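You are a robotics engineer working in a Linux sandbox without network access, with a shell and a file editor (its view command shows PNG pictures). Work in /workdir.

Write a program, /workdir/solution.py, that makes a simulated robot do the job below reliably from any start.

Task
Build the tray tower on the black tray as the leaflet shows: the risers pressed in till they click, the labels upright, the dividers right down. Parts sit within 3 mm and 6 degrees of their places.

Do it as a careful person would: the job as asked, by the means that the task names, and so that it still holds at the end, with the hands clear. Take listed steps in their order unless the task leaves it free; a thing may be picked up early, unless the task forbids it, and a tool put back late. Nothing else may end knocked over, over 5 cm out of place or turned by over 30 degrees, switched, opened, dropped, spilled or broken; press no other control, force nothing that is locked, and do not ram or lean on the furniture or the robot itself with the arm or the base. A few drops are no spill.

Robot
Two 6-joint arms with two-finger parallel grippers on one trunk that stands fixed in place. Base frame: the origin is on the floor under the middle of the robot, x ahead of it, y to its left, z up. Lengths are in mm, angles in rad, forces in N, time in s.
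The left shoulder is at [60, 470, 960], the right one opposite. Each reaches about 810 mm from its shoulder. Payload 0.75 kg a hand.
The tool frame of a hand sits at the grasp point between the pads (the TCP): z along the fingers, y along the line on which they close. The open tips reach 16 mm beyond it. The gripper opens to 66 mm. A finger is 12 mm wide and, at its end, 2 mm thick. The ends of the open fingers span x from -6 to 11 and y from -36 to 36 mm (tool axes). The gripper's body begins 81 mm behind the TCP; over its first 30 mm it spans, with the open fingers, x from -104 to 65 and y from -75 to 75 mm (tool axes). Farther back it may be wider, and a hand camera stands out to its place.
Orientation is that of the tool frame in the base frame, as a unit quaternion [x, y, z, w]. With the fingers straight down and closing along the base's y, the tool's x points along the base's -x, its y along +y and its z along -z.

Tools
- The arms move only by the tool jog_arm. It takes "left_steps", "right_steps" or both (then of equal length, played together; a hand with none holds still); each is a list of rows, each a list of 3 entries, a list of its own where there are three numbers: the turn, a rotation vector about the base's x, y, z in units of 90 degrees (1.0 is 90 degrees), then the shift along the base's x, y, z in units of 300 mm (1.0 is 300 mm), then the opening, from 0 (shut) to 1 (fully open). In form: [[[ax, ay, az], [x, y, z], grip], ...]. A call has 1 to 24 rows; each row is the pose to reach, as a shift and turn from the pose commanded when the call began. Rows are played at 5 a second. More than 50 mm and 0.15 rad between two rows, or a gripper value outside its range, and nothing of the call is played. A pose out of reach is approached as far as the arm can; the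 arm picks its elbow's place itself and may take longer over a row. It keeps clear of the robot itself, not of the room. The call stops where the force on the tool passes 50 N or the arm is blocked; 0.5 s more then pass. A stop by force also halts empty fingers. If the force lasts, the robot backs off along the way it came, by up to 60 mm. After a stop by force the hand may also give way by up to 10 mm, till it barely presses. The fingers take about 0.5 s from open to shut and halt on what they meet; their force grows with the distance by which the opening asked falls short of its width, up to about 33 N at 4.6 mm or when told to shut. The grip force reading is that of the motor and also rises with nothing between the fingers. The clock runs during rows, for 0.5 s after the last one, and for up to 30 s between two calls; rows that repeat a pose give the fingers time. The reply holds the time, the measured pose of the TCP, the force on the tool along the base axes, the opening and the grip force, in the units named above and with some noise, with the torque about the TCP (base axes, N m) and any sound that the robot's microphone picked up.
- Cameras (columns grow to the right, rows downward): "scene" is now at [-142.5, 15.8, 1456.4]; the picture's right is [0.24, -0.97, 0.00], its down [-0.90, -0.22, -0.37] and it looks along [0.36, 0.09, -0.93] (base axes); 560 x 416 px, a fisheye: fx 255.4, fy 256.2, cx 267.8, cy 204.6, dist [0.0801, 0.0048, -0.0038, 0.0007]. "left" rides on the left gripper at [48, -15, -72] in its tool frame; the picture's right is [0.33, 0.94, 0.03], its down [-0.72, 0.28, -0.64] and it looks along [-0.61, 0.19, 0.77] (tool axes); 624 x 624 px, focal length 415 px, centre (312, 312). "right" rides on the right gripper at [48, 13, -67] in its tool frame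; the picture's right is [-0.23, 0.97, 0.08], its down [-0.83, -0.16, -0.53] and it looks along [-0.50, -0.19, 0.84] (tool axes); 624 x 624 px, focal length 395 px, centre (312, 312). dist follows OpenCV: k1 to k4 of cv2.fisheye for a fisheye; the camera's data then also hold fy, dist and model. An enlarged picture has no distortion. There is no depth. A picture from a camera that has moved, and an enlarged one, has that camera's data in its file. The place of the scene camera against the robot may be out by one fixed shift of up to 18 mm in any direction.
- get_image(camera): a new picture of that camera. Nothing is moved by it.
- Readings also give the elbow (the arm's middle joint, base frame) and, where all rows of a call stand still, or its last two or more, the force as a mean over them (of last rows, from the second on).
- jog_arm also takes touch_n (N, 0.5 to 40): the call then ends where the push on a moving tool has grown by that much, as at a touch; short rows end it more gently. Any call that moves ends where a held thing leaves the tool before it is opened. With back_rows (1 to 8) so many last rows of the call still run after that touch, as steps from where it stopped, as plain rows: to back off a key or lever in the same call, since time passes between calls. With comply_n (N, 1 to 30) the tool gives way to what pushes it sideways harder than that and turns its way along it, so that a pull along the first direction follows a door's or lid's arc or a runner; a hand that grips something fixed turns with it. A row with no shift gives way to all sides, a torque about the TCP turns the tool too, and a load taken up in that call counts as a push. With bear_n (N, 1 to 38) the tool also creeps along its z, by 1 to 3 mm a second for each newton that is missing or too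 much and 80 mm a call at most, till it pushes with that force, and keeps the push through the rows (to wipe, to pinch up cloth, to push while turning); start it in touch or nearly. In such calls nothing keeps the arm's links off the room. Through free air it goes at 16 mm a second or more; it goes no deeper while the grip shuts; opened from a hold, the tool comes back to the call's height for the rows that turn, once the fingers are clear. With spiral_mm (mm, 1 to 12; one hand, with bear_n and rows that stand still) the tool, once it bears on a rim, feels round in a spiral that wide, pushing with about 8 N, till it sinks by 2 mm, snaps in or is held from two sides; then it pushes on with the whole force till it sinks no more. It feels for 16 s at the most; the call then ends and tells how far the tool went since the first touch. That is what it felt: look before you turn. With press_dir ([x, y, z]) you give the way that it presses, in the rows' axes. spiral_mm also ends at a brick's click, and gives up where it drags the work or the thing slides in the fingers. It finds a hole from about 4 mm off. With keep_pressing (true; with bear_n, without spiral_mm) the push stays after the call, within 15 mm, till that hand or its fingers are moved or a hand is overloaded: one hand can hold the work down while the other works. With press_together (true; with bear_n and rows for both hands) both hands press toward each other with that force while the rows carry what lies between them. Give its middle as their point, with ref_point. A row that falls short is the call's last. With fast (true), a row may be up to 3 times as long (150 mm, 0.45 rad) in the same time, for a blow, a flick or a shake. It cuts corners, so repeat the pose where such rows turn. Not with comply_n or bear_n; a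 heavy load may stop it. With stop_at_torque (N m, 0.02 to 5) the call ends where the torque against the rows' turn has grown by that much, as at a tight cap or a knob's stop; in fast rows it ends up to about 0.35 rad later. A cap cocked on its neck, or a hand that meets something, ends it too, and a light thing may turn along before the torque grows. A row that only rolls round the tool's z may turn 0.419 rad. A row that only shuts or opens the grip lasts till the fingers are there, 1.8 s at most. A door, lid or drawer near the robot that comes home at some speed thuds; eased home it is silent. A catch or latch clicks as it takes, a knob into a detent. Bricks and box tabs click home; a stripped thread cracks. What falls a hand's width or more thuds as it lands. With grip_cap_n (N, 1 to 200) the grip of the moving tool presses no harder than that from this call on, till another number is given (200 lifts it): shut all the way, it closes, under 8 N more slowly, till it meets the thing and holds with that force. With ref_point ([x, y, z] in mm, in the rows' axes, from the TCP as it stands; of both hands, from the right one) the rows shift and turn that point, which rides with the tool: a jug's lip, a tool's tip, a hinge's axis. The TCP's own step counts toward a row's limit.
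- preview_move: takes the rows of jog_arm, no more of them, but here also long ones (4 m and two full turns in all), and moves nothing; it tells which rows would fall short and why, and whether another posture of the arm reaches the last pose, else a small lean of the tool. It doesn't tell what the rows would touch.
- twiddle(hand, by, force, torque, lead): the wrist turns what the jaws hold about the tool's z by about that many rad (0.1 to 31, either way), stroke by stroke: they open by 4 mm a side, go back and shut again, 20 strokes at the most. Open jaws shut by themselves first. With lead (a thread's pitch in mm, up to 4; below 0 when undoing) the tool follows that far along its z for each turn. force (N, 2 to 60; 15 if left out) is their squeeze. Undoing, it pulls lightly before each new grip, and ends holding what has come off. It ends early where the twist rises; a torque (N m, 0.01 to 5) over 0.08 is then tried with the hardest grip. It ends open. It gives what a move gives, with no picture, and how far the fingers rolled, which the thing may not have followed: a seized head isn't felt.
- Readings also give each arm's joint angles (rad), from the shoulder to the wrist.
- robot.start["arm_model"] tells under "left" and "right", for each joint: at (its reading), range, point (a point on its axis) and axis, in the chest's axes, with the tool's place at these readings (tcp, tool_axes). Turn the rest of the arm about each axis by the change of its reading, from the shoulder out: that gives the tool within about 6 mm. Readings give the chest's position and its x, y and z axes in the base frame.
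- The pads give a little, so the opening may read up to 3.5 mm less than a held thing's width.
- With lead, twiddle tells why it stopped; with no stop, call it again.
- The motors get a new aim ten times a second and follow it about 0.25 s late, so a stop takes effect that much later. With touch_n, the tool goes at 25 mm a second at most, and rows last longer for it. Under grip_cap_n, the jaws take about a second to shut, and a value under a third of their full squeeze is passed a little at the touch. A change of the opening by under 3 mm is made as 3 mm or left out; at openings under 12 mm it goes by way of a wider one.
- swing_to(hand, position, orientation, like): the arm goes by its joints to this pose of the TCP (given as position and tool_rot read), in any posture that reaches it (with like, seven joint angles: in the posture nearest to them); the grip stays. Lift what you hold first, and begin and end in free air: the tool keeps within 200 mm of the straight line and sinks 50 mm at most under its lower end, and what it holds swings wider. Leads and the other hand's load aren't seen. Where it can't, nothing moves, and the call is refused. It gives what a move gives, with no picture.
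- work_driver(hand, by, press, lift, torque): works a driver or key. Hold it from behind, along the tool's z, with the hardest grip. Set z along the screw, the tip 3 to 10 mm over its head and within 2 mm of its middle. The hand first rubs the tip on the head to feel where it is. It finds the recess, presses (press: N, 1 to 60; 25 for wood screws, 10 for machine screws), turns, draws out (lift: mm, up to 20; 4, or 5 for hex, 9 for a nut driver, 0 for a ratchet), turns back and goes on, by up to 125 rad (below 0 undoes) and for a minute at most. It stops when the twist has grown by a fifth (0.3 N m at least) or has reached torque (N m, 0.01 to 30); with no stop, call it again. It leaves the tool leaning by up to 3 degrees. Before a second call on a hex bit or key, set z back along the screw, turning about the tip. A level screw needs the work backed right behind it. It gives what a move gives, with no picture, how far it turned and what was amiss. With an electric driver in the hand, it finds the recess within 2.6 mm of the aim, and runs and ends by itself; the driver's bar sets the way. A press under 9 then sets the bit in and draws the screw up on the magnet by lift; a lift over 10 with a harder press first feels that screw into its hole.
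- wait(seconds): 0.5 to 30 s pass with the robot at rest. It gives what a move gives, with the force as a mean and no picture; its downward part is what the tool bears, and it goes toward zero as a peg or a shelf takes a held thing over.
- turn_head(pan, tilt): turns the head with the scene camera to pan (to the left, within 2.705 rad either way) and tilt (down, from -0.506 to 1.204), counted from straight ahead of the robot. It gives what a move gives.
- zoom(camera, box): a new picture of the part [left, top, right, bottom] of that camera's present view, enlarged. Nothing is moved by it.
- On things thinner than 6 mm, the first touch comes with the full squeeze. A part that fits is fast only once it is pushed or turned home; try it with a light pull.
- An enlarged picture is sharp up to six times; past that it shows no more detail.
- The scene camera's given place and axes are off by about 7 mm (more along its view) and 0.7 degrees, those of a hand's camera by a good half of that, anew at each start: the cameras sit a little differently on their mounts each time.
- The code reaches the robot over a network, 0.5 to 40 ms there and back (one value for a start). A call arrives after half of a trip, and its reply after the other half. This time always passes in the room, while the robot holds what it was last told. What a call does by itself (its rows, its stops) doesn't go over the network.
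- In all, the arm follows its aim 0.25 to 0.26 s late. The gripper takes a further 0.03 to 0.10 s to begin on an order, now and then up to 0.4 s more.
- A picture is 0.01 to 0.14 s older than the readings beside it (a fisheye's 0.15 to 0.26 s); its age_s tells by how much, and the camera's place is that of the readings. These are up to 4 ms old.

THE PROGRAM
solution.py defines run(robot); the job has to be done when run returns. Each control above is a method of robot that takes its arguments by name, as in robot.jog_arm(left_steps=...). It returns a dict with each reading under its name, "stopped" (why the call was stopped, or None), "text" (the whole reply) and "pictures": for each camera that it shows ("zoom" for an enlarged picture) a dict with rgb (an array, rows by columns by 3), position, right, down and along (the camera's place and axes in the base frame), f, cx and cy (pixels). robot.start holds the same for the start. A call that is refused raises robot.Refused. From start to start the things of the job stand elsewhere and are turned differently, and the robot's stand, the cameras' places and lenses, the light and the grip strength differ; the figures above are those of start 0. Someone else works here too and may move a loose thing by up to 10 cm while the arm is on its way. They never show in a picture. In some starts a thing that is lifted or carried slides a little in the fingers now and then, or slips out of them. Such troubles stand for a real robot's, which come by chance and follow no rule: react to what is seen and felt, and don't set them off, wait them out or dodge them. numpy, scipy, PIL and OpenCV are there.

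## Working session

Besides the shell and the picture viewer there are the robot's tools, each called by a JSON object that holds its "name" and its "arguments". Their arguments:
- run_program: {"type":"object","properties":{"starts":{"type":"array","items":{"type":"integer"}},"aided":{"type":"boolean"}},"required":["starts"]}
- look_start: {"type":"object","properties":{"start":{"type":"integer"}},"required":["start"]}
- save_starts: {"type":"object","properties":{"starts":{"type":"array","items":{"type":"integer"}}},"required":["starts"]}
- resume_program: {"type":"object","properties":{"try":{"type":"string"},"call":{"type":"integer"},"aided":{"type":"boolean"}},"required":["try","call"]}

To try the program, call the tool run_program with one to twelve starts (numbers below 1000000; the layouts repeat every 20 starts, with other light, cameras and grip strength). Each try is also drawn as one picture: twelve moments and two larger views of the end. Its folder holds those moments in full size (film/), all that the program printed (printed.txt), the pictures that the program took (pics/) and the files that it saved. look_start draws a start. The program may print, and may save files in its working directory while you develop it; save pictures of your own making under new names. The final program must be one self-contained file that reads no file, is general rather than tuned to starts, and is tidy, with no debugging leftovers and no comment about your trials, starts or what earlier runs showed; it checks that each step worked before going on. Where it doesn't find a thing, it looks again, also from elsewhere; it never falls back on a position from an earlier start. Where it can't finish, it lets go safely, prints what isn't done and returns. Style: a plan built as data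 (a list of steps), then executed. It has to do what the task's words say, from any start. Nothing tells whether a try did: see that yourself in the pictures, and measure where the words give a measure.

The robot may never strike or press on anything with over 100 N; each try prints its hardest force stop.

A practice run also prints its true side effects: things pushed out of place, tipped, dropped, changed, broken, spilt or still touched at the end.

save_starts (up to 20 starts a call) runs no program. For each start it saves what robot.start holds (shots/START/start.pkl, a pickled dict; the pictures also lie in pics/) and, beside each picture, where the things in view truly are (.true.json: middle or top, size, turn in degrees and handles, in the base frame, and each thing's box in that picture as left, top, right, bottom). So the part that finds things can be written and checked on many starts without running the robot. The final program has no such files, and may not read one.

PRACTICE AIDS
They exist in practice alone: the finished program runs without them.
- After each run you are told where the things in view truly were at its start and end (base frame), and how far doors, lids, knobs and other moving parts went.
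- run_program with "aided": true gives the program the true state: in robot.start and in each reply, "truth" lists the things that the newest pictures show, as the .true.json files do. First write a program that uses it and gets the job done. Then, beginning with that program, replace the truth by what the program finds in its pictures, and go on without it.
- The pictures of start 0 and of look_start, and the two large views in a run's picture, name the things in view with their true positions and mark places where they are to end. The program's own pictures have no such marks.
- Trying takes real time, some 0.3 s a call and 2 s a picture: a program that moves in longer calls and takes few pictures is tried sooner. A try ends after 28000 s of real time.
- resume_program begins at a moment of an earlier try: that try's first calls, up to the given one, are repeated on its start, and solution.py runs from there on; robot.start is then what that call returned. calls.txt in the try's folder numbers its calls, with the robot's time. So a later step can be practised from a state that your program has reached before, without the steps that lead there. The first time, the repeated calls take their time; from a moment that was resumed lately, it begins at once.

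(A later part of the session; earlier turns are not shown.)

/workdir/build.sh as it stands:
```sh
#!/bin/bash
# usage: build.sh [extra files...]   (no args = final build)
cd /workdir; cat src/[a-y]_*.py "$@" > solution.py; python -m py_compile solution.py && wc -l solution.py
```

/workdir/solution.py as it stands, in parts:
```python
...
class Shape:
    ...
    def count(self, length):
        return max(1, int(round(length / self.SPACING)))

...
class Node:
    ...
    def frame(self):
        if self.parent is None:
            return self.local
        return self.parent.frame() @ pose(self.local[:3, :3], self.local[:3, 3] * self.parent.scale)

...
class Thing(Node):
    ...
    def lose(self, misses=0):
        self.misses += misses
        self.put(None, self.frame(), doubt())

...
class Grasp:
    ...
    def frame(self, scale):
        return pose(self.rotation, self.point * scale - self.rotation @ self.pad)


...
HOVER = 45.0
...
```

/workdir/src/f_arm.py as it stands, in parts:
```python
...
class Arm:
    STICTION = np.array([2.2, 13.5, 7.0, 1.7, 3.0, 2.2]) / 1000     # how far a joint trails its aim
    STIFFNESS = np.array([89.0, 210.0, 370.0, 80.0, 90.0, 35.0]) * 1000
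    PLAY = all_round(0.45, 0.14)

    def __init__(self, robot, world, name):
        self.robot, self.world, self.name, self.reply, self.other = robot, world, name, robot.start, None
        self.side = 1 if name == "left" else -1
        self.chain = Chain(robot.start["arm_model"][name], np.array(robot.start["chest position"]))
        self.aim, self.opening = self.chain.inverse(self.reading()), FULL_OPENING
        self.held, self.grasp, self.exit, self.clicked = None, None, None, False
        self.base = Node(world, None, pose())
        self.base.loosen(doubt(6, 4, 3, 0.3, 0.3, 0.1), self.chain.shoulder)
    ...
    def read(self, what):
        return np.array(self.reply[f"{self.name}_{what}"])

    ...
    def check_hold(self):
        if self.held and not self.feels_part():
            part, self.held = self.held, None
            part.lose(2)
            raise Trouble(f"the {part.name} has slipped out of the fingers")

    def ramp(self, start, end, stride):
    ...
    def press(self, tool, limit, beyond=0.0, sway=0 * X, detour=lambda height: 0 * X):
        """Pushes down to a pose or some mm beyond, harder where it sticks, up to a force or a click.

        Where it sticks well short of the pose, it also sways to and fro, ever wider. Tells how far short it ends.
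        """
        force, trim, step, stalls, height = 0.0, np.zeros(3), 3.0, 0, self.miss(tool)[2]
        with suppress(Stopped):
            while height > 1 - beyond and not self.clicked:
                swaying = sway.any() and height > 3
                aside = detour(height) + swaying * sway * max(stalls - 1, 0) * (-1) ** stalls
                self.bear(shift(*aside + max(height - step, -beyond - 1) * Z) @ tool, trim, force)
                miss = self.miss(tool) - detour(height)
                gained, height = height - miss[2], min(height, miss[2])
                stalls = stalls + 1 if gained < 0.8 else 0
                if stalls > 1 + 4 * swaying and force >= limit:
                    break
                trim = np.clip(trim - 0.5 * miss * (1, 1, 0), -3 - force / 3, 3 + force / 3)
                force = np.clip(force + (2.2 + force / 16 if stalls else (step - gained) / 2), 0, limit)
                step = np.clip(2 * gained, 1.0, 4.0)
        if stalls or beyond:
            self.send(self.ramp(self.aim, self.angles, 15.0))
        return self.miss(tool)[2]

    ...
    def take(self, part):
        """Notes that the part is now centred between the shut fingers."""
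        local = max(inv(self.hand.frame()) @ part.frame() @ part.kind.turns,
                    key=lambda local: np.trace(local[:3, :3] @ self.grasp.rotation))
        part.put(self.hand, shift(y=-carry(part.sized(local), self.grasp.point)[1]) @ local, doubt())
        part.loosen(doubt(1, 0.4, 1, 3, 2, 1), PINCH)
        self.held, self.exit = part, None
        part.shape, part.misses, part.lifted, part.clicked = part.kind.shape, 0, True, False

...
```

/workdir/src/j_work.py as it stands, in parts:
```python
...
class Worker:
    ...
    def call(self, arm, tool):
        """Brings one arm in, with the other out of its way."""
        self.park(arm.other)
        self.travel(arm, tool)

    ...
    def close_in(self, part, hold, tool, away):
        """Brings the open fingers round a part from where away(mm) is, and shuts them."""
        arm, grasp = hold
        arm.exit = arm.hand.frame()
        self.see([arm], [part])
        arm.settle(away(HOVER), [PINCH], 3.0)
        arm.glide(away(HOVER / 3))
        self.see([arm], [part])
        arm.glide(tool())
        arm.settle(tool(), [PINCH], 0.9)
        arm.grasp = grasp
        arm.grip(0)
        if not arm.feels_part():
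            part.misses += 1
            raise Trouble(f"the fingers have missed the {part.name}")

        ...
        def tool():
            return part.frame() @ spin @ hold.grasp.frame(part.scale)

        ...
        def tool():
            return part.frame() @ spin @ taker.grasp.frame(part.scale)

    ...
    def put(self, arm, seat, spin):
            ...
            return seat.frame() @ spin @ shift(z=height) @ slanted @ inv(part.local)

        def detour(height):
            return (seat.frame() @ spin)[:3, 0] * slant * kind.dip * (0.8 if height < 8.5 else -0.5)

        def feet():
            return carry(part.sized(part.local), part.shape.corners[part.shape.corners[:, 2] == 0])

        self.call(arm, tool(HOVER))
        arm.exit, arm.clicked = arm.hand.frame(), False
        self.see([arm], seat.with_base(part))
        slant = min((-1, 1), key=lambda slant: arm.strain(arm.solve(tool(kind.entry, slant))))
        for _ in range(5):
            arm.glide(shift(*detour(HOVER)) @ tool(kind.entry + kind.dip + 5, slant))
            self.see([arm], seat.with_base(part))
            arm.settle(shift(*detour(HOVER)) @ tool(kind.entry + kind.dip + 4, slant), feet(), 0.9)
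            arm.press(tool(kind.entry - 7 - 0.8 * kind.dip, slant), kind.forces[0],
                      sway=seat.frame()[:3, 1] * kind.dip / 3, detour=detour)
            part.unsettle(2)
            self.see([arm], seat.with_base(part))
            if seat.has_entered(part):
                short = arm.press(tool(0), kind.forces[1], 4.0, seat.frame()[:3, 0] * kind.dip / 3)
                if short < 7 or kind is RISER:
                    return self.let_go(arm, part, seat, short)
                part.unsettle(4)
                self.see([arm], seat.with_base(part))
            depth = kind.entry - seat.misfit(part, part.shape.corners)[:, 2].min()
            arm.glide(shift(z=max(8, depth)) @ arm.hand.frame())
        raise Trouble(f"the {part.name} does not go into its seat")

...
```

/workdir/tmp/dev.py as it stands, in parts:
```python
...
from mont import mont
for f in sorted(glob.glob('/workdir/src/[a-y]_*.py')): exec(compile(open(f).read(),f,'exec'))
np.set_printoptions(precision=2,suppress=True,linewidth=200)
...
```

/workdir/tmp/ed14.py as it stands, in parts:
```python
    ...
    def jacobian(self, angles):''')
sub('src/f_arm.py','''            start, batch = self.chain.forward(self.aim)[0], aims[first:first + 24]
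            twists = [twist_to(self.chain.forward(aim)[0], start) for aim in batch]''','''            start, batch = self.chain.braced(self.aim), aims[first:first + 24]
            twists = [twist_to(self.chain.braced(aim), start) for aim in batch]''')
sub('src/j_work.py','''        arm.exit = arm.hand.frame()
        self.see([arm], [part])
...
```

```bash
cd /workdir; export OMP_NUM_THREADS=1 OPENBLAS_NUM_THREADS=1; cat > tmp/ed15.py <<'E'
def sub(f,a,b):
    f='/workdir/src/'+f; s=open(f).read(); assert s.count(a)==1,(f,a,s.count(a)); open(f,'w').write(s.replace(a,b))
sub('f_arm.py','''            part, self.held = self.held, None
            part.lose(2)
''','''            part, self.held = self.held, None
            part.clicked = self.clicked
            part.lose(2)
''')
sub('f_arm.py','''        self.held, self.exit = part, None
''','''        self.held, self.exit, self.clicked = part, None, False
''')
sub('f_arm.py','''if stalls > 1 + 4 * swaying and force >= limit:''','''if stalls > 1 + 4 * swaying and force >= limit or self.read("force")[2] > self.HARDEST_PUSH:''')
sub('f_arm.py','''35.0]) * 1000
''','''35.0]) * 1000
    HARDEST_PUSH = 38.0
''')
sub('j_work.py','''        arm.exit, arm.clicked = arm.hand.frame(), False
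''','''        arm.exit = arm.hand.frame()
''')
sub('j_work.py','''                short = arm.press(tool(0), kind.forces[1], 4.0, seat.frame()[:3, 0] * kind.dip / 3)
''','''                force = min(kind.forces[1], PAD_FRICTION * arm.read("gripper_force"))
                short = arm.press(tool(0), force, 4.0, seat.frame()[:3, 0] * kind.dip / 3)
''')
E
python tmp/ed15.py; sed -n '1698,1706p' solution.py; grep -n "^PINCH\|^TIP\|^FULL_OPENING\|DRAG_OPENING =" src/*; cat tmp/syn.py | head -60
```

```text
# ---------------------------------------------------------------------------
# Where an arm has room, and which grasps take a part to its place
# ---------------------------------------------------------------------------

HOVER = 45.0
DRAG_OPENING = 6.0

Stance = namedtuple("Stance", "cost frame")
Hold = namedtuple("Hold", "arm grasp")
src/b_shapes.py:17:PINCH = np.array([2.5, 0.0, 11.0])      # where the toed-in pads hold, in the tool's axes
src/b_shapes.py:18:TIP_PINCH, TIP = np.array([2.9, 0.0, 13.0]), np.array([2.9, 0.0, 16.0])
src/f_arm.py:7:FULL_OPENING = 66.0
src/i_plan.py:8:DRAG_OPENING = 6.0
"""planner test on synthetic layouts (no vision): syn.py from to [-v]"""
import sys,os,pickle,traceback,time; sys.path.insert(0,'/workdir/tmp')
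from fake import Fake
exec(compile(open('/workdir/solution.py').read().split('# ======================= DEV')[0],'/workdir/solution.py','exec'))
sm=open('/workdir/tmp/smoke.py').read(); exec(sm[sm.index('class Sim'):sm.index('_pp=')])
LAY=pickle.load(open('/workdir/data/layouts.pkl','rb')); V='-v' in sys.argv
observe=lambda *a,**k: []
Arm.find_fingers=lambda s: True; Arm.shoot=lambda s: None; Head.shoot=lambda s,p: None; Head.face=lambda *a: None
Bench.read_leaflet=Bench.find_clutter=lambda s: None; Worker.hunt=lambda *a: None; Bench.find_at=lambda *a: False
B=[]; _i=Builder.__init__
def init(s,r): B[:]=[s]; _i(s,r)
Builder.__init__=init
def make(seed):
    rnd=np.random.default_rng(seed)
    while True:
        n=rnd.choice(sorted(LAY)); l=LAY[n]; F=list(l['things']); t=F[1][:3,3]
        T=shift(rnd.uniform(365,640),rnd.uniform(-180,110),rnd.uniform(-8,8))@turn(Z,rnd.uniform(-17,17)*DEG-yaw_of(l['leaf']))@shift(-t[0],-t[1])
        F=[None if f is None else T@f for f in F]; P=np.array([f[:2,3] for f in F if f is not None])
        d=np.minimum(norm(P-(60,470),axis=1),norm(P-(60,-470),axis=1))
        if d.max()<705 and d.min()>225 and P[:3,0].min()>335 and P[:,0].min()>275 and abs(P[:,1]).max()<630: return n,l,T,F
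def survey(b):
    if b.labels:
        for t in b.missing():
            if t.was_seen(): t.attach(b.table)
        return
    n,l,T,F=CUR; b.world.scale=l['scale']; b.table.local=shift(z=l['level']+T[2,3]); b.labels=LABELS
    b.leaflet.shape,b.leaflet.local=leaflet(l['size']),T@l['leaf']
    if l['clutter']:
        b.clutter.shape=Shape('')
        for c in l['clutter']: b.clutter.shape.solid(carry(T,c))
        b.clutter.shape.finish()
    for t,f in zip(b.things,F):
        if f is not None: t.shape=t.kind.stored; t.attach(b.table,frame=f)
Bench.survey=survey
EV=[]
def gs(h):
    R=h.grasp.rotation; return f"{h.arm.name[0]}{np.arctan2(R[0,2],-R[2,2])/DEG:.0f}{'f' if R[1,1]<0 else ''}@{h.grasp.point.round()}"
def tr(name):
    f=getattr(Worker,name)
    def g(s,*a):
        EV.append(name)
        if V: _p(' ',name,*[gs(x) if isinstance(x,Hold) else (x.name,x.middle().round()) if isinstance(x,Thing) else '' for x in a])
        return f(s,*a)
    setattr(Worker,name,g)
for k in('pick','hand_over','put','press_home','drag'): tr(k)
_home=Seat.is_home
Seat.is_home=lambda s,p,n: _home(s,p,n) and (n>0 or p.kind is BLACK_TRAY or '-p' not in sys.argv)
_p=print; MSG=[]
def print(m):
    MSG.append(m.replace('Looking again, as ',''))
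    if V: _p(m)
if __name__=='__main__':
  for seed in range(int(sys.argv[1]),int(sys.argv[2])):
    CUR=make(seed); EV.clear(); MSG.clear(); t=time.time()
    try: run(Sim(1))
    except Exception: MSG.append(traceback.format_exc()[-300:])
    _p(seed,'lay',CUR[0],CUR[3][1][:2,3].round(),round(yaw_of(CUR[3][1])/DEG),'moved',round(norm((B[0].bench.tower.frame()-CUR[3][1])[:2,3])),'ho',EV.count('hand_over'),f'{time.time()-t:.0f}s',{m:MSG.count(m) for m in MSG if m!='The tower is built.'} or 'OK',flush=True)
```

```bash
cd /workdir; export OMP_NUM_THREADS=1 OPENBLAS_NUM_THREADS=1; python - <<'E'
def sub(f,a,b):
    f='/workdir/src/'+f; s=open(f).read(); assert s.count(a)==1,(f,a,s.count(a)); open(f,'w').write(s.replace(a,b))
sub('j_work.py','''        self.call(arm, tool(HOVER))
        arm.exit = arm.hand.frame()
''','''        self.call(arm, tool(HOVER))
        arm.exit, arm.clicked = arm.hand.frame(), False
''')
sub('f_arm.py','''FULL_OPENING = 66.0
''','''FULL_OPENING = 66.0
PAD_FRICTION = 0.65     # the push that a held part takes without sliding, as a share of the squeeze
''')
E
diff -r bak/src_026 src; ./build.sh; grep -n "force" tmp/smoke.py tmp/fake.py | cut -c1-220; awk 'length>120' solution.py; cd tmp; python smoke.py 3 | tail -5
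```

```text
diff -r bak/src_026/f_arm.py src/f_arm.py
7a8
> PAD_FRICTION = 0.65     # the push that a held part takes without sliding, as a share of the squeeze
22a24
>     HARDEST_PUSH = 38.0
110a113
>             part.clicked = self.clicked
170c173
<                 if stalls > 1 + 4 * swaying and force >= limit:
---
>                 if stalls > 1 + 4 * swaying and force >= limit or self.read("force")[2] > self.HARDEST_PUSH:
192c195
<         self.held, self.exit = part, None
---
>         self.held, self.exit, self.clicked = part, None, False
diff -r bak/src_026/j_work.py src/j_work.py
195c195,196
<                 short = arm.press(tool(0), kind.forces[1], 4.0, seat.frame()[:3, 0] * kind.dip / 3)
---
>                 force = min(kind.forces[1], PAD_FRICTION * arm.read("gripper_force"))
>                 short = arm.press(tool(0), force, 4.0, seat.frame()[:3, 0] * kind.dip / 3)
2372 solution.py
The tower is built.[0 0] 0
[1 0] 0
jogs 419
peak MB 315
```

```bash
cd /workdir; cat runs/02[3-6]_start*/log.txt | awk '$1=="grip" && $2=="0" && $4>0.5 {print $5}' | sort -n | awk '{a[NR]=$1} END{print NR,a[1],a[int(NR*.02)],a[int(NR/2)],a[NR]}'; ./build.sh src/z_dev.py
```

```text
668 21.5 21.9 32.5 34.0
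2486 solution.py
```

{"name": "run_program", "arguments": {"starts": [416,532,319,314,326,330,400,407]}}

```text
start 416: the program ran to its end; ended at 865 s after 795 calls; force stops 0; side effects: none; picture: runs/034_start416/film.png
truly, at the start (base frame, mm): memo tray middle [486.0, -11.0, 775.0], turned -80.0 degrees; memo tray middle [442.0, 226.0, 775.0], turned -85.0 degrees; pen tray middle [552.0, -231.0, 771.0], turned -80.0 degrees; label plate middle [336.0, 450.0, 775.0], turned 137.0 degrees; label plate middle [311.0, 422.0, 775.0], turned 137.0 degrees; long divider middle [665.0, -353.0, 775.0], turned 28.0 degrees; short divider middle [675.0, -372.0, 775.0], turned 28.0 degrees; short divider middle [686.0, -392.0, 775.0], turned 28.0 degrees; short divider middle [696.0, -412.0, 775.0], turned 28.0 degrees; tray riser middle [469.0, 460.0, 799.0], turned 61.0 degrees; tray riser middle [496.0, 485.0, 799.0], turned 125.0 degrees; tray riser middle [524.0, 511.0, 799.0], turned 132.0 degrees; tray riser middle [552.0, 536.0, 799.0], turned 132.0 degrees; tray riser middle [493.0, 434.0, 799.0], turned 164.0 degrees; tray riser middle [520.0, 459.0, 799.0], turned -74.0 degrees; tray riser middle [548.0, 484.0, 799.0], turned 132.0 degrees
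truly, at the end (base frame, mm): memo tray middle [483.0, -8.0, 775.0], turned -81.0 degrees; memo tray middle [483.0, -8.0, 855.0], turned -81.0 degrees; pen tray middle [486.0, -8.0, 932.0], turned -81.0 degrees; label plate middle [375.0, -26.0, 773.0], turned -81.0 degrees; label plate middle [375.0, -25.0, 854.0], turned -81.0 degrees; long divider middle [486.0, -8.0, 934.0], turned 9.0 degrees; short divider middle [538.0, 1.0, 934.0], turned 99.0 degrees; short divider middle [434.0, -16.0, 934.0], turned 99.0 degrees; short divider middle [486.0, -8.0, 934.0], turned 99.0 degrees; tray riser middle [393.0, 67.0, 892.0], turned 8.0 degrees; tray riser middle [421.0, -108.0, 892.0], turned 180.0 degrees; tray riser middle [550.0, 93.0, 812.0], turned 92.0 degrees; tray riser middle [550.0, 92.0, 892.0], turned -66.0 degrees; tray riser middle [393.0, 67.0, 812.0], turned 78.0 degrees; tray riser middle [422.0, -107.0, 812.0], turned -154.0 degrees; round stamp middle [240.0, 662.0, 787.0], turned -85.0 degrees
The tower is built.
calls 795 real 1416

start 532: the program ran to its end; ended at 893 s after 798 calls; force stops 0; side effects: none; picture: runs/034_start532/film.png
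truly, at the start (base frame, mm): memo tray middle [439.0, -52.0, 761.0], turned -91.0 degrees; memo tray middle [417.0, 199.0, 761.0], turned -78.0 degrees; pen tray middle [417.0, -306.0, 757.0], turned -99.0 degrees; label plate middle [343.0, 391.0, 761.0], turned -100.0 degrees; label plate middle [383.0, 384.0, 761.0], turned 80.0 degrees; long divider middle [464.0, -496.0, 761.0], turned 176.0 degrees; short divider middle [465.0, -472.0, 761.0], turned 176.0 degrees; short divider middle [462.0, -521.0, 761.0], turned -4.0 degrees; short divider middle [460.0, -545.0, 761.0], turned -4.0 degrees; tray riser middle [523.0, 393.0, 788.0], turned 37.0 degrees; tray riser middle [564.0, 393.0, 788.0], turned 61.0 degrees; tray riser middle [606.0, 394.0, 788.0], turned -140.0 degrees; tray riser middle [647.0, 394.0, 788.0], turned 91.0 degrees; tray riser middle [524.0, 354.0, 788.0], turned 107.0 degrees; tray riser middle [565.0, 354.0, 788.0], turned 91.0 degrees; tray riser middle [606.0, 355.0, 788.0], turned 91.0 degrees
truly, at the end (base frame, mm): memo tray middle [438.0, -50.0, 761.0], turned -91.0 degrees; memo tray middle [438.0, -50.0, 850.0], turned -91.0 degrees; pen tray middle [441.0, -51.0, 934.0], turned -91.0 degrees; label plate middle [318.0, -47.0, 759.0], turned 90.0 degrees; label plate middle [318.0, -49.0, 848.0], turned -91.0 degrees; long divider middle [441.0, -51.0, 936.0], turned -1.0 degrees; short divider middle [499.0, -51.0, 936.0], turned 89.0 degrees; short divider middle [383.0, -51.0, 936.0], turned 89.0 degrees; short divider middle [441.0, -51.0, 936.0], turned -91.0 degrees; tray riser middle [527.0, -149.0, 891.0], turned -81.0 degrees; tray riser middle [353.0, -146.0, 891.0], turned -91.0 degrees; tray riser middle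 [353.0, -146.0, 802.0], turned 85.0 degrees; tray riser middle [356.0, 49.0, 802.0], turned 62.0 degrees; tray riser middle [355.0, 48.0, 891.0], turned 43.0 degrees; tray riser middle [530.0, 45.0, 891.0], turned 13.0 degrees; tray riser middle [531.0, 46.0, 802.0], turned -11.0 degrees
The tower is built.
calls 798 real 1391

start 319: the program ran to its end; ended at 614 s after 561 calls; force stops 0; side effects: none; picture: runs/034_start319/film.png
truly, at the start (base frame, mm): memo tray middle [575.0, -43.0, 776.0], turned -79.0 degrees; memo tray middle [530.0, 178.0, 776.0], turned -73.0 degrees; pen tray middle [557.0, -278.0, 772.0], turned -74.0 degrees; label plate middle [324.0, 329.0, 776.0], turned -95.0 degrees; label plate middle [362.0, 325.0, 776.0], turned -95.0 degrees; long divider middle [691.0, -408.0, 776.0], turned 177.0 degrees; short divider middle [689.0, -431.0, 776.0], turned 177.0 degrees; short divider middle [688.0, -454.0, 776.0], turned 177.0 degrees; short divider middle [687.0, -478.0, 776.0], turned 177.0 degrees; tray riser middle [439.0, 375.0, 801.0], turned 170.0 degrees; tray riser middle [478.0, 378.0, 801.0], turned -155.0 degrees; tray riser middle [517.0, 382.0, 801.0], turned 158.0 degrees; tray riser middle [555.0, 385.0, 801.0], turned 50.0 degrees; tray riser middle [417.0, 346.0, 801.0], turned 104.0 degrees; tray riser middle [481.0, 341.0, 801.0], turned -73.0 degrees; tray riser middle [520.0, 345.0, 801.0], turned 88.0 degrees
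truly, at the end (base frame, mm): memo tray middle [541.0, -34.0, 776.0], turned -63.0 degrees; memo tray middle [542.0, -35.0, 860.0], turned -63.0 degrees; pen tray middle [557.0, -278.0, 772.0], turned -74.0 degrees; label plate middle [441.0, -86.0, 774.0], turned 117.0 degrees; label plate middle [362.0, 325.0, 776.0], turned -95.0 degrees; long divider middle [691.0, -408.0, 776.0], turned 177.0 degrees; short divider middle [689.0, -431.0, 776.0], turned 177.0 degrees; short divider middle [688.0, -454.0, 776.0], turned 177.0 degrees; short divider middle [687.0, -478.0, 776.0], turned 177.0 degrees; tray riser middle [439.0, 375.0, 801.0], turned 171.0 degrees; tray riser middle [478.0, 379.0, 801.0], turned -155.0 degrees; tray riser middle [576.0, 87.0, 815.0], turned 45.0 degrees; tray riser middle [481.0, 342.0, 801.0], turned -73.0 degrees; tray riser middle [520.0, 346.0, 801.0], turned 89.0 degrees; tray riser middle [429.0, 11.0, 815.0], turned 46.0 degrees; round stamp middle [242.0, 755.0, 788.0], turned -49.0 degrees
Looking again, as no hand can press the blue tray.
Looking again, as no hand can press the blue tray.
Looking again, as no hand can press the blue tray.
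Looking again, as no hand can press the blue tray.
Looking again, as no hand can press the blue tray.
Looking again, as no hand can press the blue tray.
Looking again, as no hand can press the blue tray.
Looking again, as no hand can press the blue tray.
Looking again, as no hand can press the blue tray.
Looking again, as no hand can press the blue tray.
Giving up, as the blue tray could not be fitted.
Not fitted: blue tray, pen tray, long divider, short divider, short divider, short divider, green label, riser, riser, riser, riser.
calls 561 real 793

start 314: the program ran to its end; ended at 768 s after 737 calls; force stops 0; side effects: none; picture: runs/034_start314/film.png
truly, at the start (base frame, mm): memo tray middle [447.0, 15.0, 775.0], turned -81.0 degrees; memo tray middle [507.0, 258.0, 775.0], turned -82.0 degrees; pen tray middle [484.0, -232.0, 771.0], turned -84.0 degrees; label plate middle [361.0, 456.0, 775.0], turned 118.0 degrees; label plate middle [397.0, 475.0, 775.0], turned 118.0 degrees; long divider middle [656.0, -377.0, 775.0], turned -174.0 degrees; short divider middle [660.0, -425.0, 775.0], turned 6.0 degrees; short divider middle [658.0, -401.0, 775.0], turned 6.0 degrees; short divider middle [653.0, -353.0, 775.0], turned -174.0 degrees; tray riser middle [478.0, 459.0, 800.0], turned 97.0 degrees; tray riser middle [518.0, 464.0, 800.0], turned 32.0 degrees; tray riser middle [558.0, 469.0, 800.0], turned -82.0 degrees; tray riser middle [598.0, 473.0, 800.0], turned -93.0 degrees; tray riser middle [483.0, 421.0, 800.0], turned 97.0 degrees; tray riser middle [523.0, 426.0, 800.0], turned 157.0 degrees; tray riser middle [563.0, 431.0, 800.0], turned -146.0 degrees
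truly, at the end (base frame, mm): memo tray middle [446.0, 16.0, 775.0], turned -82.0 degrees; memo tray middle [446.0, 16.0, 861.0], turned -82.0 degrees; pen tray middle [450.0, 15.0, 944.0], turned -82.0 degrees; label plate middle [331.0, -2.0, 773.0], turned 99.0 degrees; label plate middle [330.0, -1.0, 859.0], turned 98.0 degrees; long divider middle [450.0, 15.0, 946.0], turned -172.0 degrees; short divider middle [506.0, 23.0, 946.0], turned 98.0 degrees; short divider middle [394.0, 7.0, 946.0], turned 98.0 degrees; short divider middle [450.0, 15.0, 946.0], turned -82.0 degrees; tray riser middle [351.0, 98.0, 901.0], turned 48.0 degrees; tray riser middle [520.0, 123.0, 814.0], turned -116.0 degrees; tray riser middle [521.0, 122.0, 901.0], turned 177.0 degrees; round stamp middle [237.0, 665.0, 786.0], turned -37.0 degrees; oblong stamp middle [218.0, 763.0, 786.0], turned -70.0 degrees; round stamp middle [325.0, 747.0, 786.0], turned -40.0 degrees; oblong stamp middle [300.0, 660.0, 786.0], turned -61.0 degrees
The tower is built.
calls 737 real 1340

start 326: the program ran to its end; ended at 1100 s after 945 calls; force stops 0; side effects: none; picture: runs/034_start326/film.png
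truly, at the start (base frame, mm): memo tray middle [373.0, -68.0, 767.0], turned -94.0 degrees; memo tray middle [370.0, -311.0, 767.0], turned 78.0 degrees; pen tray middle [464.0, 160.0, 763.0], turned 73.0 degrees; label plate middle [375.0, 368.0, 767.0], turned 58.0 degrees; label plate middle [341.0, 390.0, 767.0], turned 58.0 degrees; long divider middle [387.0, -467.0, 767.0], turned -15.0 degrees; short divider middle [381.0, -490.0, 767.0], turned -15.0 degrees; short divider middle [375.0, -514.0, 767.0], turned -15.0 degrees; short divider middle [369.0, -537.0, 767.0], turned -15.0 degrees; tray riser middle [558.0, 374.0, 792.0], turned -116.0 degrees; tray riser middle [625.0, 365.0, 793.0], turned 70.0 degrees; tray riser middle [665.0, 359.0, 793.0], turned -166.0 degrees; tray riser middle [705.0, 353.0, 793.0], turned -104.0 degrees; tray riser middle [579.0, 333.0, 793.0], turned -165.0 degrees; tray riser middle [619.0, 327.0, 793.0], turned 81.0 degrees; tray riser middle [659.0, 321.0, 793.0], turned 108.0 degrees
truly, at the end (base frame, mm): memo tray middle [374.0, -68.0, 767.0], turned -94.0 degrees; memo tray middle [374.0, -69.0, 854.0], turned -94.0 degrees; pen tray middle [377.0, -70.0, 937.0], turned 86.0 degrees; label plate middle [257.0, -59.0, 765.0], turned -94.0 degrees; label plate middle [257.0, -60.0, 852.0], turned 86.0 degrees; long divider middle [378.0, -70.0, 939.0], turned -4.0 degrees; short divider middle [434.0, -74.0, 939.0], turned -94.0 degrees; short divider middle [378.0, -69.0, 939.0], turned 86.0 degrees; short divider middle [321.0, -66.0, 939.0], turned 86.0 degrees; tray riser middle [456.0, -170.0, 894.0], turned -43.0 degrees; tray riser middle [470.0, 20.0, 894.0], turned 74.0 degrees; oblong stamp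 middle [342.0, 656.0, 778.0], turned -51.0 degrees; round stamp middle [367.0, 765.0, 778.0], turned -63.0 degrees; round stamp middle [390.0, 613.0, 778.0], turned -94.0 degrees; oblong stamp middle [339.0, 550.0, 778.0], turned -134.0 degrees; round stamp middle [476.0, 684.0, 778.0], turned -69.0 degrees
The tower is built.
calls 945 real 1846

start 330: the program ran to its end; ended at 919 s after 818 calls; force stops 0; side effects: none; picture: runs/034_start330/film.png
truly, at the start (base frame, mm): memo tray middle [457.0, 81.0, 768.0], turned -77.0 degrees; memo tray middle [461.0, -159.0, 768.0], turned 94.0 degrees; pen tray middle [421.0, 310.0, 764.0], turned 98.0 degrees; label plate middle [313.0, 499.0, 768.0], turned 79.0 degrees; label plate middle [353.0, 492.0, 768.0], turned 79.0 degrees; long divider middle [575.0, -283.0, 768.0], turned 14.0 degrees; short divider middle [581.0, -307.0, 768.0], turned 14.0 degrees; short divider middle [587.0, -330.0, 768.0], turned 14.0 degrees; short divider middle [593.0, -353.0, 768.0], turned 14.0 degrees; tray riser middle [422.0, 544.0, 794.0], turned 76.0 degrees; tray riser middle [499.0, 519.0, 794.0], turned 59.0 degrees; tray riser middle [537.0, 507.0, 794.0], turned 72.0 degrees; tray riser middle [410.0, 508.0, 794.0], turned 98.0 degrees; tray riser middle [448.0, 495.0, 794.0], turned 173.0 degrees; tray riser middle [487.0, 483.0, 794.0], turned 44.0 degrees; tray riser middle [525.0, 470.0, 794.0], turned 27.0 degrees
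truly, at the end (base frame, mm): memo tray middle [455.0, 82.0, 768.0], turned -78.0 degrees; memo tray middle [455.0, 81.0, 855.0], turned -78.0 degrees; pen tray middle [459.0, 81.0, 937.0], turned 102.0 degrees; label plate middle [340.0, 57.0, 766.0], turned -78.0 degrees; label plate middle [341.0, 56.0, 853.0], turned -78.0 degrees; long divider middle [458.0, 81.0, 939.0], turned 12.0 degrees; short divider middle [403.0, 69.0, 939.0], turned 102.0 degrees; short divider middle [459.0, 81.0, 939.0], turned 102.0 degrees; short divider middle [514.0, 93.0, 939.0], turned 102.0 degrees; tray riser middle [522.0, 192.0, 895.0], turned -169.0 degrees; tray riser middle [562.0, 7.0, 895.0], turned 146.0 degrees; tray riser middle [521.0, 193.0, 808.0], turned 12.0 degrees; oblong stamp middle [213.0, 672.0, 779.0], turned -71.0 degrees; round stamp middle [284.0, 700.0, 779.0], turned -68.0 degrees; oblong stamp middle [219.0, 792.0, 779.0], turned -85.0 degrees; oblong stamp middle [312.0, 742.0, 779.0], turned -39.0 degrees
Looking again, as the blue tray is not where it was thought to be.
The tower is built.
calls 818 real 1509

start 400: the program ran to its end; ended at 1161 s after 940 calls; force stops 0; side effects: none; picture: runs/034_start400/film.png
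truly, at the start (base frame, mm): memo tray middle [629.0, 70.0, 768.0], turned -89.0 degrees; memo tray middle [592.0, 342.0, 768.0], turned -89.0 degrees; pen tray middle [535.0, -149.0, 764.0], turned -90.0 degrees; label plate middle [432.0, 482.0, 768.0], turned 71.0 degrees; label plate middle [467.0, 470.0, 768.0], turned 71.0 degrees; long divider middle [630.0, -301.0, 768.0], turned -1.0 degrees; short divider middle [630.0, -323.0, 768.0], turned -1.0 degrees; short divider middle [629.0, -345.0, 768.0], turned -1.0 degrees; short divider middle [629.0, -367.0, 768.0], turned -1.0 degrees; tray riser middle [558.0, 509.0, 791.0], turned 109.0 degrees; round stamp middle [424.0, 738.0, 780.0], turned -107.0 degrees; oblong stamp middle [442.0, 847.0, 780.0], turned -72.0 degrees; oblong stamp middle [435.0, 665.0, 780.0], turned -117.0 degrees; round stamp middle [470.0, 934.0, 780.0], turned -117.0 degrees; round stamp middle [525.0, 814.0, 780.0], turned -65.0 degrees; round stamp middle [511.0, 670.0, 780.0], turned -89.0 degrees
truly, at the end (base frame, mm): memo tray middle [554.0, 109.0, 768.0], turned -81.0 degrees; memo tray middle [555.0, 108.0, 848.0], turned -81.0 degrees; pen tray middle [558.0, 109.0, 924.0], turned -81.0 degrees; label plate middle [448.0, 92.0, 766.0], turned -81.0 degrees; label plate middle [448.0, 91.0, 846.0], turned -81.0 degrees; long divider middle [558.0, 109.0, 925.0], turned -171.0 degrees; short divider middle [610.0, 117.0, 925.0], turned 99.0 degrees; short divider middle [559.0, 108.0, 925.0], turned 99.0 degrees; short divider middle [507.0, 100.0, 925.0], turned 99.0 degrees; tray riser middle [466.0, 183.0, 804.0], turned 74.0 degrees; tray riser middle [649.0, 35.0, 884.0], turned 148.0 degrees; tray riser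 middle [622.0, 208.0, 884.0], turned 14.0 degrees; tray riser middle [466.0, 183.0, 884.0], turned 74.0 degrees; tray riser middle [494.0, 10.0, 884.0], turned -102.0 degrees; tray riser middle [493.0, 10.0, 804.0], turned -148.0 degrees; round stamp middle [424.0, 738.0, 780.0], turned -107.0 degrees
The tower is built.
calls 940 real 1705

start 407: the program ran to its end; ended at 1183 s after 965 calls; force stops 0; side effects: none; picture: runs/034_start407/film.png
truly, at the start (base frame, mm): memo tray middle [533.0, -168.0, 772.0], turned -102.0 degrees; memo tray middle [468.0, -386.0, 772.0], turned 82.0 degrees; pen tray middle [545.0, 107.0, 768.0], turned 71.0 degrees; label plate middle [482.0, 308.0, 772.0], turned 100.0 degrees; label plate middle [521.0, 314.0, 772.0], turned 100.0 degrees; long divider middle [547.0, -542.0, 772.0], turned -15.0 degrees; short divider middle [540.0, -565.0, 772.0], turned -15.0 degrees; short divider middle [534.0, -588.0, 772.0], turned -15.0 degrees; short divider middle [528.0, -611.0, 772.0], turned -15.0 degrees; tray riser middle [597.0, 291.0, 797.0], turned -13.0 degrees; tray riser middle [636.0, 298.0, 797.0], turned -49.0 degrees; tray riser middle [603.0, 254.0, 797.0], turned 14.0 degrees; oblong stamp middle [493.0, 595.0, 783.0], turned -50.0 degrees; round stamp middle [559.0, 700.0, 783.0], turned -39.0 degrees; round stamp middle [539.0, 532.0, 783.0], turned -130.0 degrees; round stamp middle [581.0, 592.0, 783.0], turned -107.0 degrees
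truly, at the end (base frame, mm): memo tray middle [534.0, -166.0, 772.0], turned -102.0 degrees; memo tray middle [534.0, -166.0, 857.0], turned -102.0 degrees; pen tray middle [537.0, -166.0, 938.0], turned 78.0 degrees; label plate middle [421.0, -142.0, 770.0], turned -102.0 degrees; label plate middle [421.0, -141.0, 855.0], turned -102.0 degrees; long divider middle [537.0, -166.0, 940.0], turned -12.0 degrees; short divider middle [482.0, -154.0, 940.0], turned 78.0 degrees; short divider middle [537.0, -166.0, 940.0], turned 78.0 degrees; short divider middle [591.0, -178.0, 940.0], turned -102.0 degrees; tray riser middle [600.0, -276.0, 896.0], turned -121.0 degrees; tray riser middle [435.0, -241.0, 896.0], turned 11.0 degrees; tray riser middle [435.0, -241.0, 811.0], turned -27.0 degrees; tray riser middle [639.0, -92.0, 896.0], turned 155.0 degrees; tray riser middle [474.0, -57.0, 811.0], turned 44.0 degrees; tray riser middle [474.0, -57.0, 896.0], turned -4.0 degrees; oblong stamp middle [493.0, 595.0, 783.0], turned -50.0 degrees
The tower is built.
calls 965 real 1867
```

```bash
cd /workdir; cp -r src bak/src_034; n=$(grep -n -m1 "PRINT" runs/034_start319/log.txt | cut -d: -f1); sed -n "$((n-52)),$((n+22))p" runs/034_start319/log.txt | grep -v "^ *$" | cut -c1-130; python tmp/t50.py 034 | head -14; python tmp/t50.py 034 | awk '$2=="pin" || ($12<-5 && $2=="put")'; cat tmp/bld.py
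```

```text
> 418 504.8 r636 press_home riser
   L068 424 |x|=0.8 ris:501/0.92   0.1s
   L069 429 |x|=0.5 ris:501/0.94   0.1s
    grip 0 w 6.2 23.1
    bear 435 0N off [0.4 0.3 1.7] F [ -9.6 -10.6  -0.5] 
    bear 436 2N off [0.3 0.8 1.7] F [-7.4 -9.3  0.8] 
    bear 437 5N off [0.7 1.2 1.5] F [ 7.   8.3 11.5] 
    bear 438 7N off [0.6 1.2 1.5] F [ 0.9 -0.2  8.5] 
    bear 439 10N off [0.1 0.4 1.3] F [ 3.1  3.  12.3] 
    bear 440 12N off [0.2 0.4 1.2] F [-0.5  0.3 15.3] 
    bear 441 15N off [-0.3 -0.1  0.5] F [ 2.9  2.9 19. ] 
    bear 442 19N off [-0.2  0.  -1.5] F [-1.6 -3.  20.5] 
   ! 443 539.7 jog_arm None ['heard: snap']
    bear 443 18N off [-0.2  0.  -2.8] F [-4.7 -6.5 20.3] CLICK
> 444 541.0 r671 let_go right riser
    grip 20.6 w 20.3 0.1
   L070 448 |x|=3.9 ris:511/0.82 bla:1969/0.82   0.3s
    misfit [ 0.1  0.3 -0.1] rise -0.0 lean 1.2
= 448 544.5 r675 do blue tray[ 0.   0.  86.4]
> 448 544.5 r675 pick blue tray l40f@[ 2. 87. 13.]
   L071 454 |x|=0.9 blu:3493/0.90   0.3s
   L072 459 |x|=0.9 blu:2770/0.85   0.2s
    grip 0 w 2.3 23.2
   L073 464 |x|=1.6 blu:2774/0.89   0.2s
> 464 570.8 r694 put left
   L074 467 |x|=2.3 blu:2552/0.83 bla:916/0.84   0.4s
   L075 470 |x|=1.0 blu:2599/0.79 bla:1164/0.84   0.4s
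    bear 473 0N off [-1.   0.2  4.7] F [-7.5 13.1 -0.2] 
    bear 474 0N off [-0.5 -1.  -0.3] F [-10.9  15.3  -0.7] 
   L076 476 |x|=1.4 blu:2561/0.75 bla:1308/0.77   0.3s
    misfit [-0.8 -0.4  4.5] rise 5.0 lean 0.2
    bear 477 0N off [-0.4 -0.7  1.9] F [ 4.3 -5.9  5.3] 
    bear 478 0N off [-0.3 -0.7  1.9] F [-6.7  9.1  3.4] 
    bear 479 2N off [-0.2 -0.8  1.9] F [ 2.1 -3.3  4.1] 
    bear 480 5N off [-0.1 -0.6  1.8] F [-0.8  2.5  5.8] 
    bear 481 7N off [ 0.1 -0.6  1.7] F [ 4.4 -6.8 12.4] 
    bear 482 8N off [ 0.1 -0.6  1.7] F [  4.4 -10.   13.1] 
> 483 589.0 r725 let_go left blue tray
    grip 15.7 w 15.3 0.2
   L077 487 |x|=2.6 blu:3014/0.82 bla:1548/0.81   0.3s
    misfit [-1.1  0.2  1.5] rise 1.8 lean 0.2
> 487 592.7 r729 press_home blue tray
PRINT 487 Looking again, as no hand can press the blue tray.
> 487 592.7 r729 recover blue tray
> 497 601.8 r739 hunt
    misfit [-1.1  0.2  1.4] rise 1.8 lean 0.2
> 497 601.8 r739 press_home blue tray
PRINT 497 Looking again, as no hand can press the blue tray.
> 497 601.8 r739 recover blue tray
> 505 601.8 r746 hunt
    misfit [-1.1  0.2  1.4] rise 1.8 lean 0.2
> 505 601.8 r746 press_home blue tray
PRINT 505 Looking again, as no hand can press the blue tray.
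> 505 601.8 r746 recover blue tray
> 513 601.8 r753 hunt
    misfit [-1.1  0.2  1.4] rise 1.8 lean 0.2
> 513 601.8 r753 press_home blue tray
PRINT 513 Looking again, as no hand can press the blue tray.
> 513 601.8 r753 recover blue tray
> 521 601.8 r760 hunt
    misfit [-1.1  0.2  1.4] rise 1.8 lean 0.2
> 521 601.8 r760 press_home blue tray
PRINT 521 Looking again, as no hand can press the blue tray.
> 521 601.8 r760 recover blue tray
> 529 601.8 r766 hunt
put 60 clicks 52
   N [ 9. 10. 11. 14. 19. 22. 22.]
   Fz [11.  11.9 14.4 17.8 22.1 24.2 24.3]
   Fn [14.2 14.4 15.9 19.2 22.9 24.8 25.9]
   z [-4.1 -3.2 -2.1 -0.6  0.1  0.6  0.6]
   side [0.1 0.1 0.2 0.5 1.2 1.4 1.5]
   gf [20.6 20.7 21.2 29.8 33.2 33.5 33.5]
pin 8 clicks 8
   N [10.  10.3 11.4 15.  19.  19.  19. ]
   Fz [15.8 16.1 17.3 20.2 25.6 25.9 26. ]
   Fn [16.2 16.5 17.6 21.7 26.1 26.2 26.2]
   z [-3.5 -3.5 -3.4 -2.6  0.9  1.9  2.1]
   side [0.2 0.2 0.2 0.7 1.5 1.6 1.6]
   gf [23.1 23.2 23.5 29.8 32.9 33.  33. ]
from fake import *
def gs(h):
    R=h.grasp.rotation; return f"{h.arm.name[0]}{np.arctan2(R[0,2],-R[2,2])/DEG:.0f}{'f' if R[1,1]<0 else ''}@{h.grasp.point.round()}"
def builder_from(f):
    """a Builder in the state of an L-dump"""
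    D=pickle.load(open(f,'rb')); B=Builder(Fake(1)); B.bench.head.face(0,.85); w=B.world; N=w.nodes; old=not any('holder' in s['name'] for s in D['nodes']); N=[n for n in N if not(old and 'holder' in n.name)]; w.scale=D['scale']; ix=np.r_[tuple([0]+[n.span for n in N])][:len(D['cov'])]; w.covariance*=0; w.covariance[np.ix_(ix,ix)]=D['cov']
    for n,s in zip(N,D['nodes']):
        s=dict(s); sid=s.pop('sid'); s.pop('cls'); s.pop('span'); sol=s.pop('solids',None); vars(n).update(s)
        for k in('parent','last_support'):
            if s.get(k) is not None: setattr(n,k,N[s[k]])
        if isinstance(n,Thing): n.shape=shape_for(sid,n.name)
        if n is B.bench.leaflet and sid: n.shape=leaflet(sid[2][1]/-417)
        if n is B.bench.clutter and sol:
            n.shape=Shape('')
            for c in sol: n.shape.solid(c)
            n.shape.finish()
    for a in B.arms:
        for t in B.bench.things:
            if t.parent is a.hand: a.held=t; a.grasp=t.kind.grasps[0]; a.opening=0
    shots=[]
    for s in D['shots']:
        T=s['stated']; shots.append((View(dict(rgb=cv2.imdecode(s['png'],1),f=s['f'],cx=s['centre'][0]+.5,cy=s['centre'][1]+.5,right=T[:3,0],down=T[:3,1],along=T[:3,2],position=T[:3,3])),N[s['cam']]))
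    B.truth=D['truth']; B.shots=shots; B.seen=[N[i] for i in D['things']]
    return B
def L(run,k): return builder_from(glob.glob(f'/workdir/runs/{run}/L{k:03d}*.pkl')[0])
def feas(B,p,frame,room):
    out={}
    for arm in B.arms:
        for h in p.kind.grasps:
            if np.isfinite(room.stance(Hold(arm,h),p,frame,p.kind.turns).cost):
                R=h.rotation; out.setdefault(f"{arm.name[0]}{'f' if R[1,1]<0 else ''}@{h.point[2] if p.kind is RISER else h.point[0]+h.point[1]:.0f}",[]).append(round(np.arctan2(R[0,2],-R[2,2])/DEG))
    return ' '.join(f'{k}:{min(v)}-{max(v)}({len(v)})' for k,v in out.items())
```

```bash
cd /workdir; sed -n '10,150p' src/i_plan.py; grep -n "def tray_grasps" -A14 src/g*.py src/h*.py | cut -d- -f3-; grep -n "def site" -A42 src/i_plan.py | cut -d- -f2-
```

```text
Stance = namedtuple("Stance", "cost frame")
Hold = namedtuple("Hold", "arm grasp")
NO_STANCE = Stance(np.inf, None)


def stand_off(part):
    """How far a hand waits from a part in the other hand; a large part may hang farther from where it is expected."""
    return HOVER + part.shape.radius / 6


def eased(part):
    """A part's frame for planning a grasp: if it lies, the fingertips may touch what it lies on."""
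    return shift(z=3.5 * part.lies()) @ part.frame()


def pointing(position, heading, tilt):
    """A pose of the tool whose fingers are tilted from straight down toward a heading."""
    return shift(*position) @ turn(Z, heading) @ turn(Y, np.pi - tilt)


def hand_shapes(tool, opening):
    """The shapes of a hand, each with its frame and the mm that it must keep off things."""
    fingers = [(shape, tool @ shift(y=side * opening / 2), 0.0) for shape, side in zip(FINGERS, (1, -1))]
    return [(PALM, tool, 3.0)] + fingers


class Room:
    """Shapes at frames, for asking how near an arm would come to them."""
    SIGHT = 15.0

    def __init__(self, placed):
        self.points = np.concatenate([carry(frame, shape.wires) for shape, frame in placed if shape.radius < 600])
        self.planes = np.concatenate([shape.planes @ inv(frame) * norm(frame[:, 0]) for shape, frame in placed])
        self.counts = np.concatenate([shape.counts for shape, _ in placed])

    def gap(self, shape, frame):
        abreast = abs(self.points[:, 1] - carry(frame, shape.middle)[1]) < shape.radius + 25
        points = carry(inv(frame), self.points[abreast])
        points = points[((points > shape.low - self.SIGHT) & (points < shape.high + self.SIGHT)).all(1)]
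        return min(distances(carry(frame, shape.corners), self.planes, self.counts).min(),
                   shape.distance(points).min(initial=self.SIGHT))

    def shows(self, spot, eye):
        """Whether nothing tall stands between a camera and a spot."""
        return distances(np.linspace(spot, eye, 100)[30:], self.planes, self.counts).min() > 3

    def hand_gap(self, tool, opening):
        return min(self.gap(shape, frame) - margin for shape, frame, margin in hand_shapes(tool, opening))

    def arm_gap(self, arm, angles, opening, held=None):
        tool = arm.tool_at(angles)
        gaps = [self.hand_gap(tool, opening)]
        if gaps[0] > 0:
            gaps += [self.gap(shape, frame) - 3 for shape, frame in zip(LIMBS, arm.chain.limbs(angles))]
            gaps += [self.gap(held.shape, held.sized(tool @ held.local))] if held else []
        return min(gaps)

    def stance(self, hold, part, frame, turns):
        """The best of a part's look-alike turns for a hand that comes straight down on it where it has that frame."""
        arm, grasp = hold
        tools = frame @ turns @ grasp.frame(part.scale)
        postures = arm.solve(np.stack([shift(z=height) @ tools for height in (0, HOVER / 3, HOVER)], 1))
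        strains, best = arm.strain(postures, grasp.LEEWAY / 40).mean(1), NO_STANCE
        for k in np.argsort(strains):
            if strains[k] >= best.cost - 0.05:
                break
            gaps = (self.arm_gap(arm, angles, grasp.opening) for angles in postures[k])
            gap = next(gaps)
            cost = strains[k] + max(0, 5 - gap) / 10 + max(0, -gap)
            if gap > -grasp.LEEWAY and cost < best.cost and min(gaps) > -grasp.LEEWAY:
                best = Stance(cost, turns[k])
        return best

    def passable(self, arm, start, end, spare):
        postures = arm.ramp(start, end, 18.0)
        return all(self.arm_gap(arm, postures[k], arm.opening, arm.held) >= spare(arm.tool_at(postures[k]))
                   for k in np.random.default_rng(0).permutation(len(postures)))

    def way(self, arm, goal):
        """Postures that lead to the goal: straight, or by way of some that are higher and drawn in."""
        def spare(tool):
            """The room to keep; near the ends of the way, hardly more than there is at them."""
            return min(11.0, *(gap - 5 + norm(tool[:3, 3] - end[:3, 3]) / 5 for gap, end in zip(gaps, tools)))

        tools, random = [arm.hand.frame(), arm.tool_at(goal)], np.random.default_rng(0)
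        gaps = [self.arm_gap(arm, angles, arm.opening, arm.held) for angles in (arm.angles, goal)]
        ways = [[]]
        for rise, back in sorted(product((0, 35, 70, 110, 160, 220), (0, 50, 110, 180)), key=sum)[1:]:
            first, last = (arm.drawn_in(tool, rise, back) for tool in tools)
            ways += [[first], [last], [arm.drawn_in(arm.tool_at((arm.angles + goal) / 2), rise, back)], [first, last]]
        for _ in range(150):
            rises, backs = random.uniform(0, 220, 3), random.uniform(-30, (100, 250, 100))
            middle = arm.tool_at(arm.angles + random.uniform(0, 1, 6) * (goal - arm.angles))
            ways.append([arm.drawn_in(*via) for via in zip((tools[0], middle, tools[1]), rises, backs)])
        for way in ways:
            if all(np.isfinite(arm.strain(via, (0, 0, -0.15, 0, 0, 0))) for via in way) and all(
                    self.passable(arm, *leg, spare) for leg in zip([arm.angles] + way, way + [goal])):
                return way + [goal]
        return []


class Planner:
    HANDOVER = 2.0

    def __init__(self, bench, arms):
        self.bench, self.world, self.arms = bench, bench.world, arms
        self.matches = {}

    def room(self, *absent):
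        """The room without the given nodes and all that hangs on them."""
        return Room([(node.shape, node.sized()) for node in self.bench.obstacles()
                     if not set(absent) & set(node.lineage())])

    def still_room(self, *absent):
        return self.room(*[arm.base for arm in self.arms], *absent)

    def holds(self, grasps):
        return [Hold(arm, grasp) for arm in self.arms for grasp in grasps]

    def worst_strain(self, steps, site):
        """How awkward the most awkward of the steps is with the black tray at a site."""
        frames, scale, worst = {BLACK_TRAY: site}, self.world.scale, 0.0
        for kind, base, local in steps:
            frames[kind] = frames[base] @ pose(local[:3, :3], local[:3, 3] * scale)
            for grasps in (kind.grasps, kind.presses):
                tools = (frames[kind] @ kind.turns)[:, None] @ np.array([grasp.frame(scale) for grasp in grasps])
                tools = np.array([tools, shift(z=HOVER) @ tools])
                strains = [arm.strain(arm.solve(tools)).mean(0) for arm in self.arms]
                worst = max(worst, (np.array(strains) + [grasp.cost for grasp in grasps]).min())
        return worst

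    def site(self, steps):
        """Where the black tray has to go for the arms to reach the whole tower; None if it can stay."""
        tray = self.bench.tower
        room, best = self.still_room(tray), Stance(self.worst_strain(steps, tray.frame()) - 0.6, None)
        for x, y, yaw in sorted(product(range(-150, 46, 15), range(-60, 61, 20), range(-20, 21, 10)), key=norm):
            site, cost = shift(x, y) @ tray.frame() @ turn(Z, yaw * DEG), norm((x, y, yaw)) / 70
            if cost + 0.6 < best.cost and room.gap(tray.shape, tray.sized(shift(z=14) @ site)) > 12:
                best = min(best, Stance(cost + self.worst_strain(steps, site), site), key=lambda stance: stance.cost)
        return best.frame

src/g_kit.py:36:def tray_grasps(offsets, width):
    return [Grasp((x, side * (HALF_WIDTH - width / 2), 13), tilt, flip, width, (tilt / 45) ** 2)
            for x, side, tilt, flip in product(offsets, (-1, 1), range(-50, 51, 10), (0, 1))]


def tray_makeshifts(width):
    """On the back wall."""
    return [Grasp((HALF_LENGTH - width / 2, 0, 13), tilt, flip, width, 4 + (tilt / 45) ** 2, turn(Z, np.pi / 2))
            for tilt, flip in product(range(-50, 51, 10), (0, 1))]


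def plate_grasps(offsets):
    return [Grasp((x, 0, PLATE_HEIGHT - 5), tilt, flip, 2 * PLATE_HALF, abs(x) / 60)
            for x, tilt, flip in product(offsets, range(-60, 61, 10), (0, 1))]

141:    def site(self, steps):
        """Where the black tray has to go for the arms to reach the whole tower; None if it can stay."""
        tray = self.bench.tower
        room, best = self.still_room(tray), Stance(self.worst_strain(steps, tray.frame()) - 0.6, None)
        for x, y, yaw in sorted(product(range(-150, 46, 15), range(-60, 61, 20), range(-20, 21, 10)), key=norm):
            site, cost = shift(x, y) @ tray.frame() @ turn(Z, yaw * DEG), norm((x, y, yaw)) / 70
            if cost + 0.6 < best.cost and room.gap(tray.shape, tray.sized(shift(z=14) @ site)) > 12:
                best = min(best, Stance(cost + self.worst_strain(steps, site), site), key=lambda stance: stance.cost)
        return best.frame

    def pressing(self, part, seat):
        """The best hold and stance for pressing a part home, near where it stands highest."""
        room, best = self.still_room(), (np.inf, None, None)
        turns = part.kind.turns if part.kind is RISER else part.kind.turns[:1]
        costs = {grasp: grasp.cost - seat.misfit(part, grasp.point)[2] / 2 for grasp in part.kind.presses}
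        for grasp, arm in product(sorted(costs, key=costs.get), self.arms):
            if costs[grasp] < best[0]:
                stance = room.stance(Hold(arm, grasp), part, part.frame(), turns)
                if costs[grasp] + stance.cost < best[0]:
                    best = costs[grasp] + stance.cost, Hold(arm, grasp), stance
        if best[1] is None:
            raise Trouble(f"no hand can press the {part.name}")
        return best[1:]

    def match(self, part, given, taken):
        """The turn of the part's look-alike frame that gives two hands the most room on it, and that room."""
        key = (given, taken)
        if key not in self.matches:
            giver = given.frame(part.scale)
            room = Room([(shape, frame) for shape, frame, _ in hand_shapes(giver, given.opening)])
            turns = [pose(), turn(Z, np.pi)][:len(part.kind.turns)]
            spin = max(turns, key=lambda spin: norm(carry(spin @ taken.frame(part.scale) - giver, -60 * Z)))
            taker = spin @ taken.frame(part.scale)
            gap = room.hand_gap(taker, taken.opening)
            if gap > 0:
                gap = min(gap, room.hand_gap(taker @ shift(z=-20), taken.opening),
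                          room.hand_gap(shift(*20 * giver[:3, 2]) @ taker, taken.opening),
                          2 * Room([(part.shape, part.sized(pose()))]).hand_gap(taker, taken.opening))
            self.matches[key] = spin, gap
        return self.matches[key]

    def meeting(self, room, part, giver, taker):
        """The cost and the giver's pose of the best handover, low over the tower."""
```

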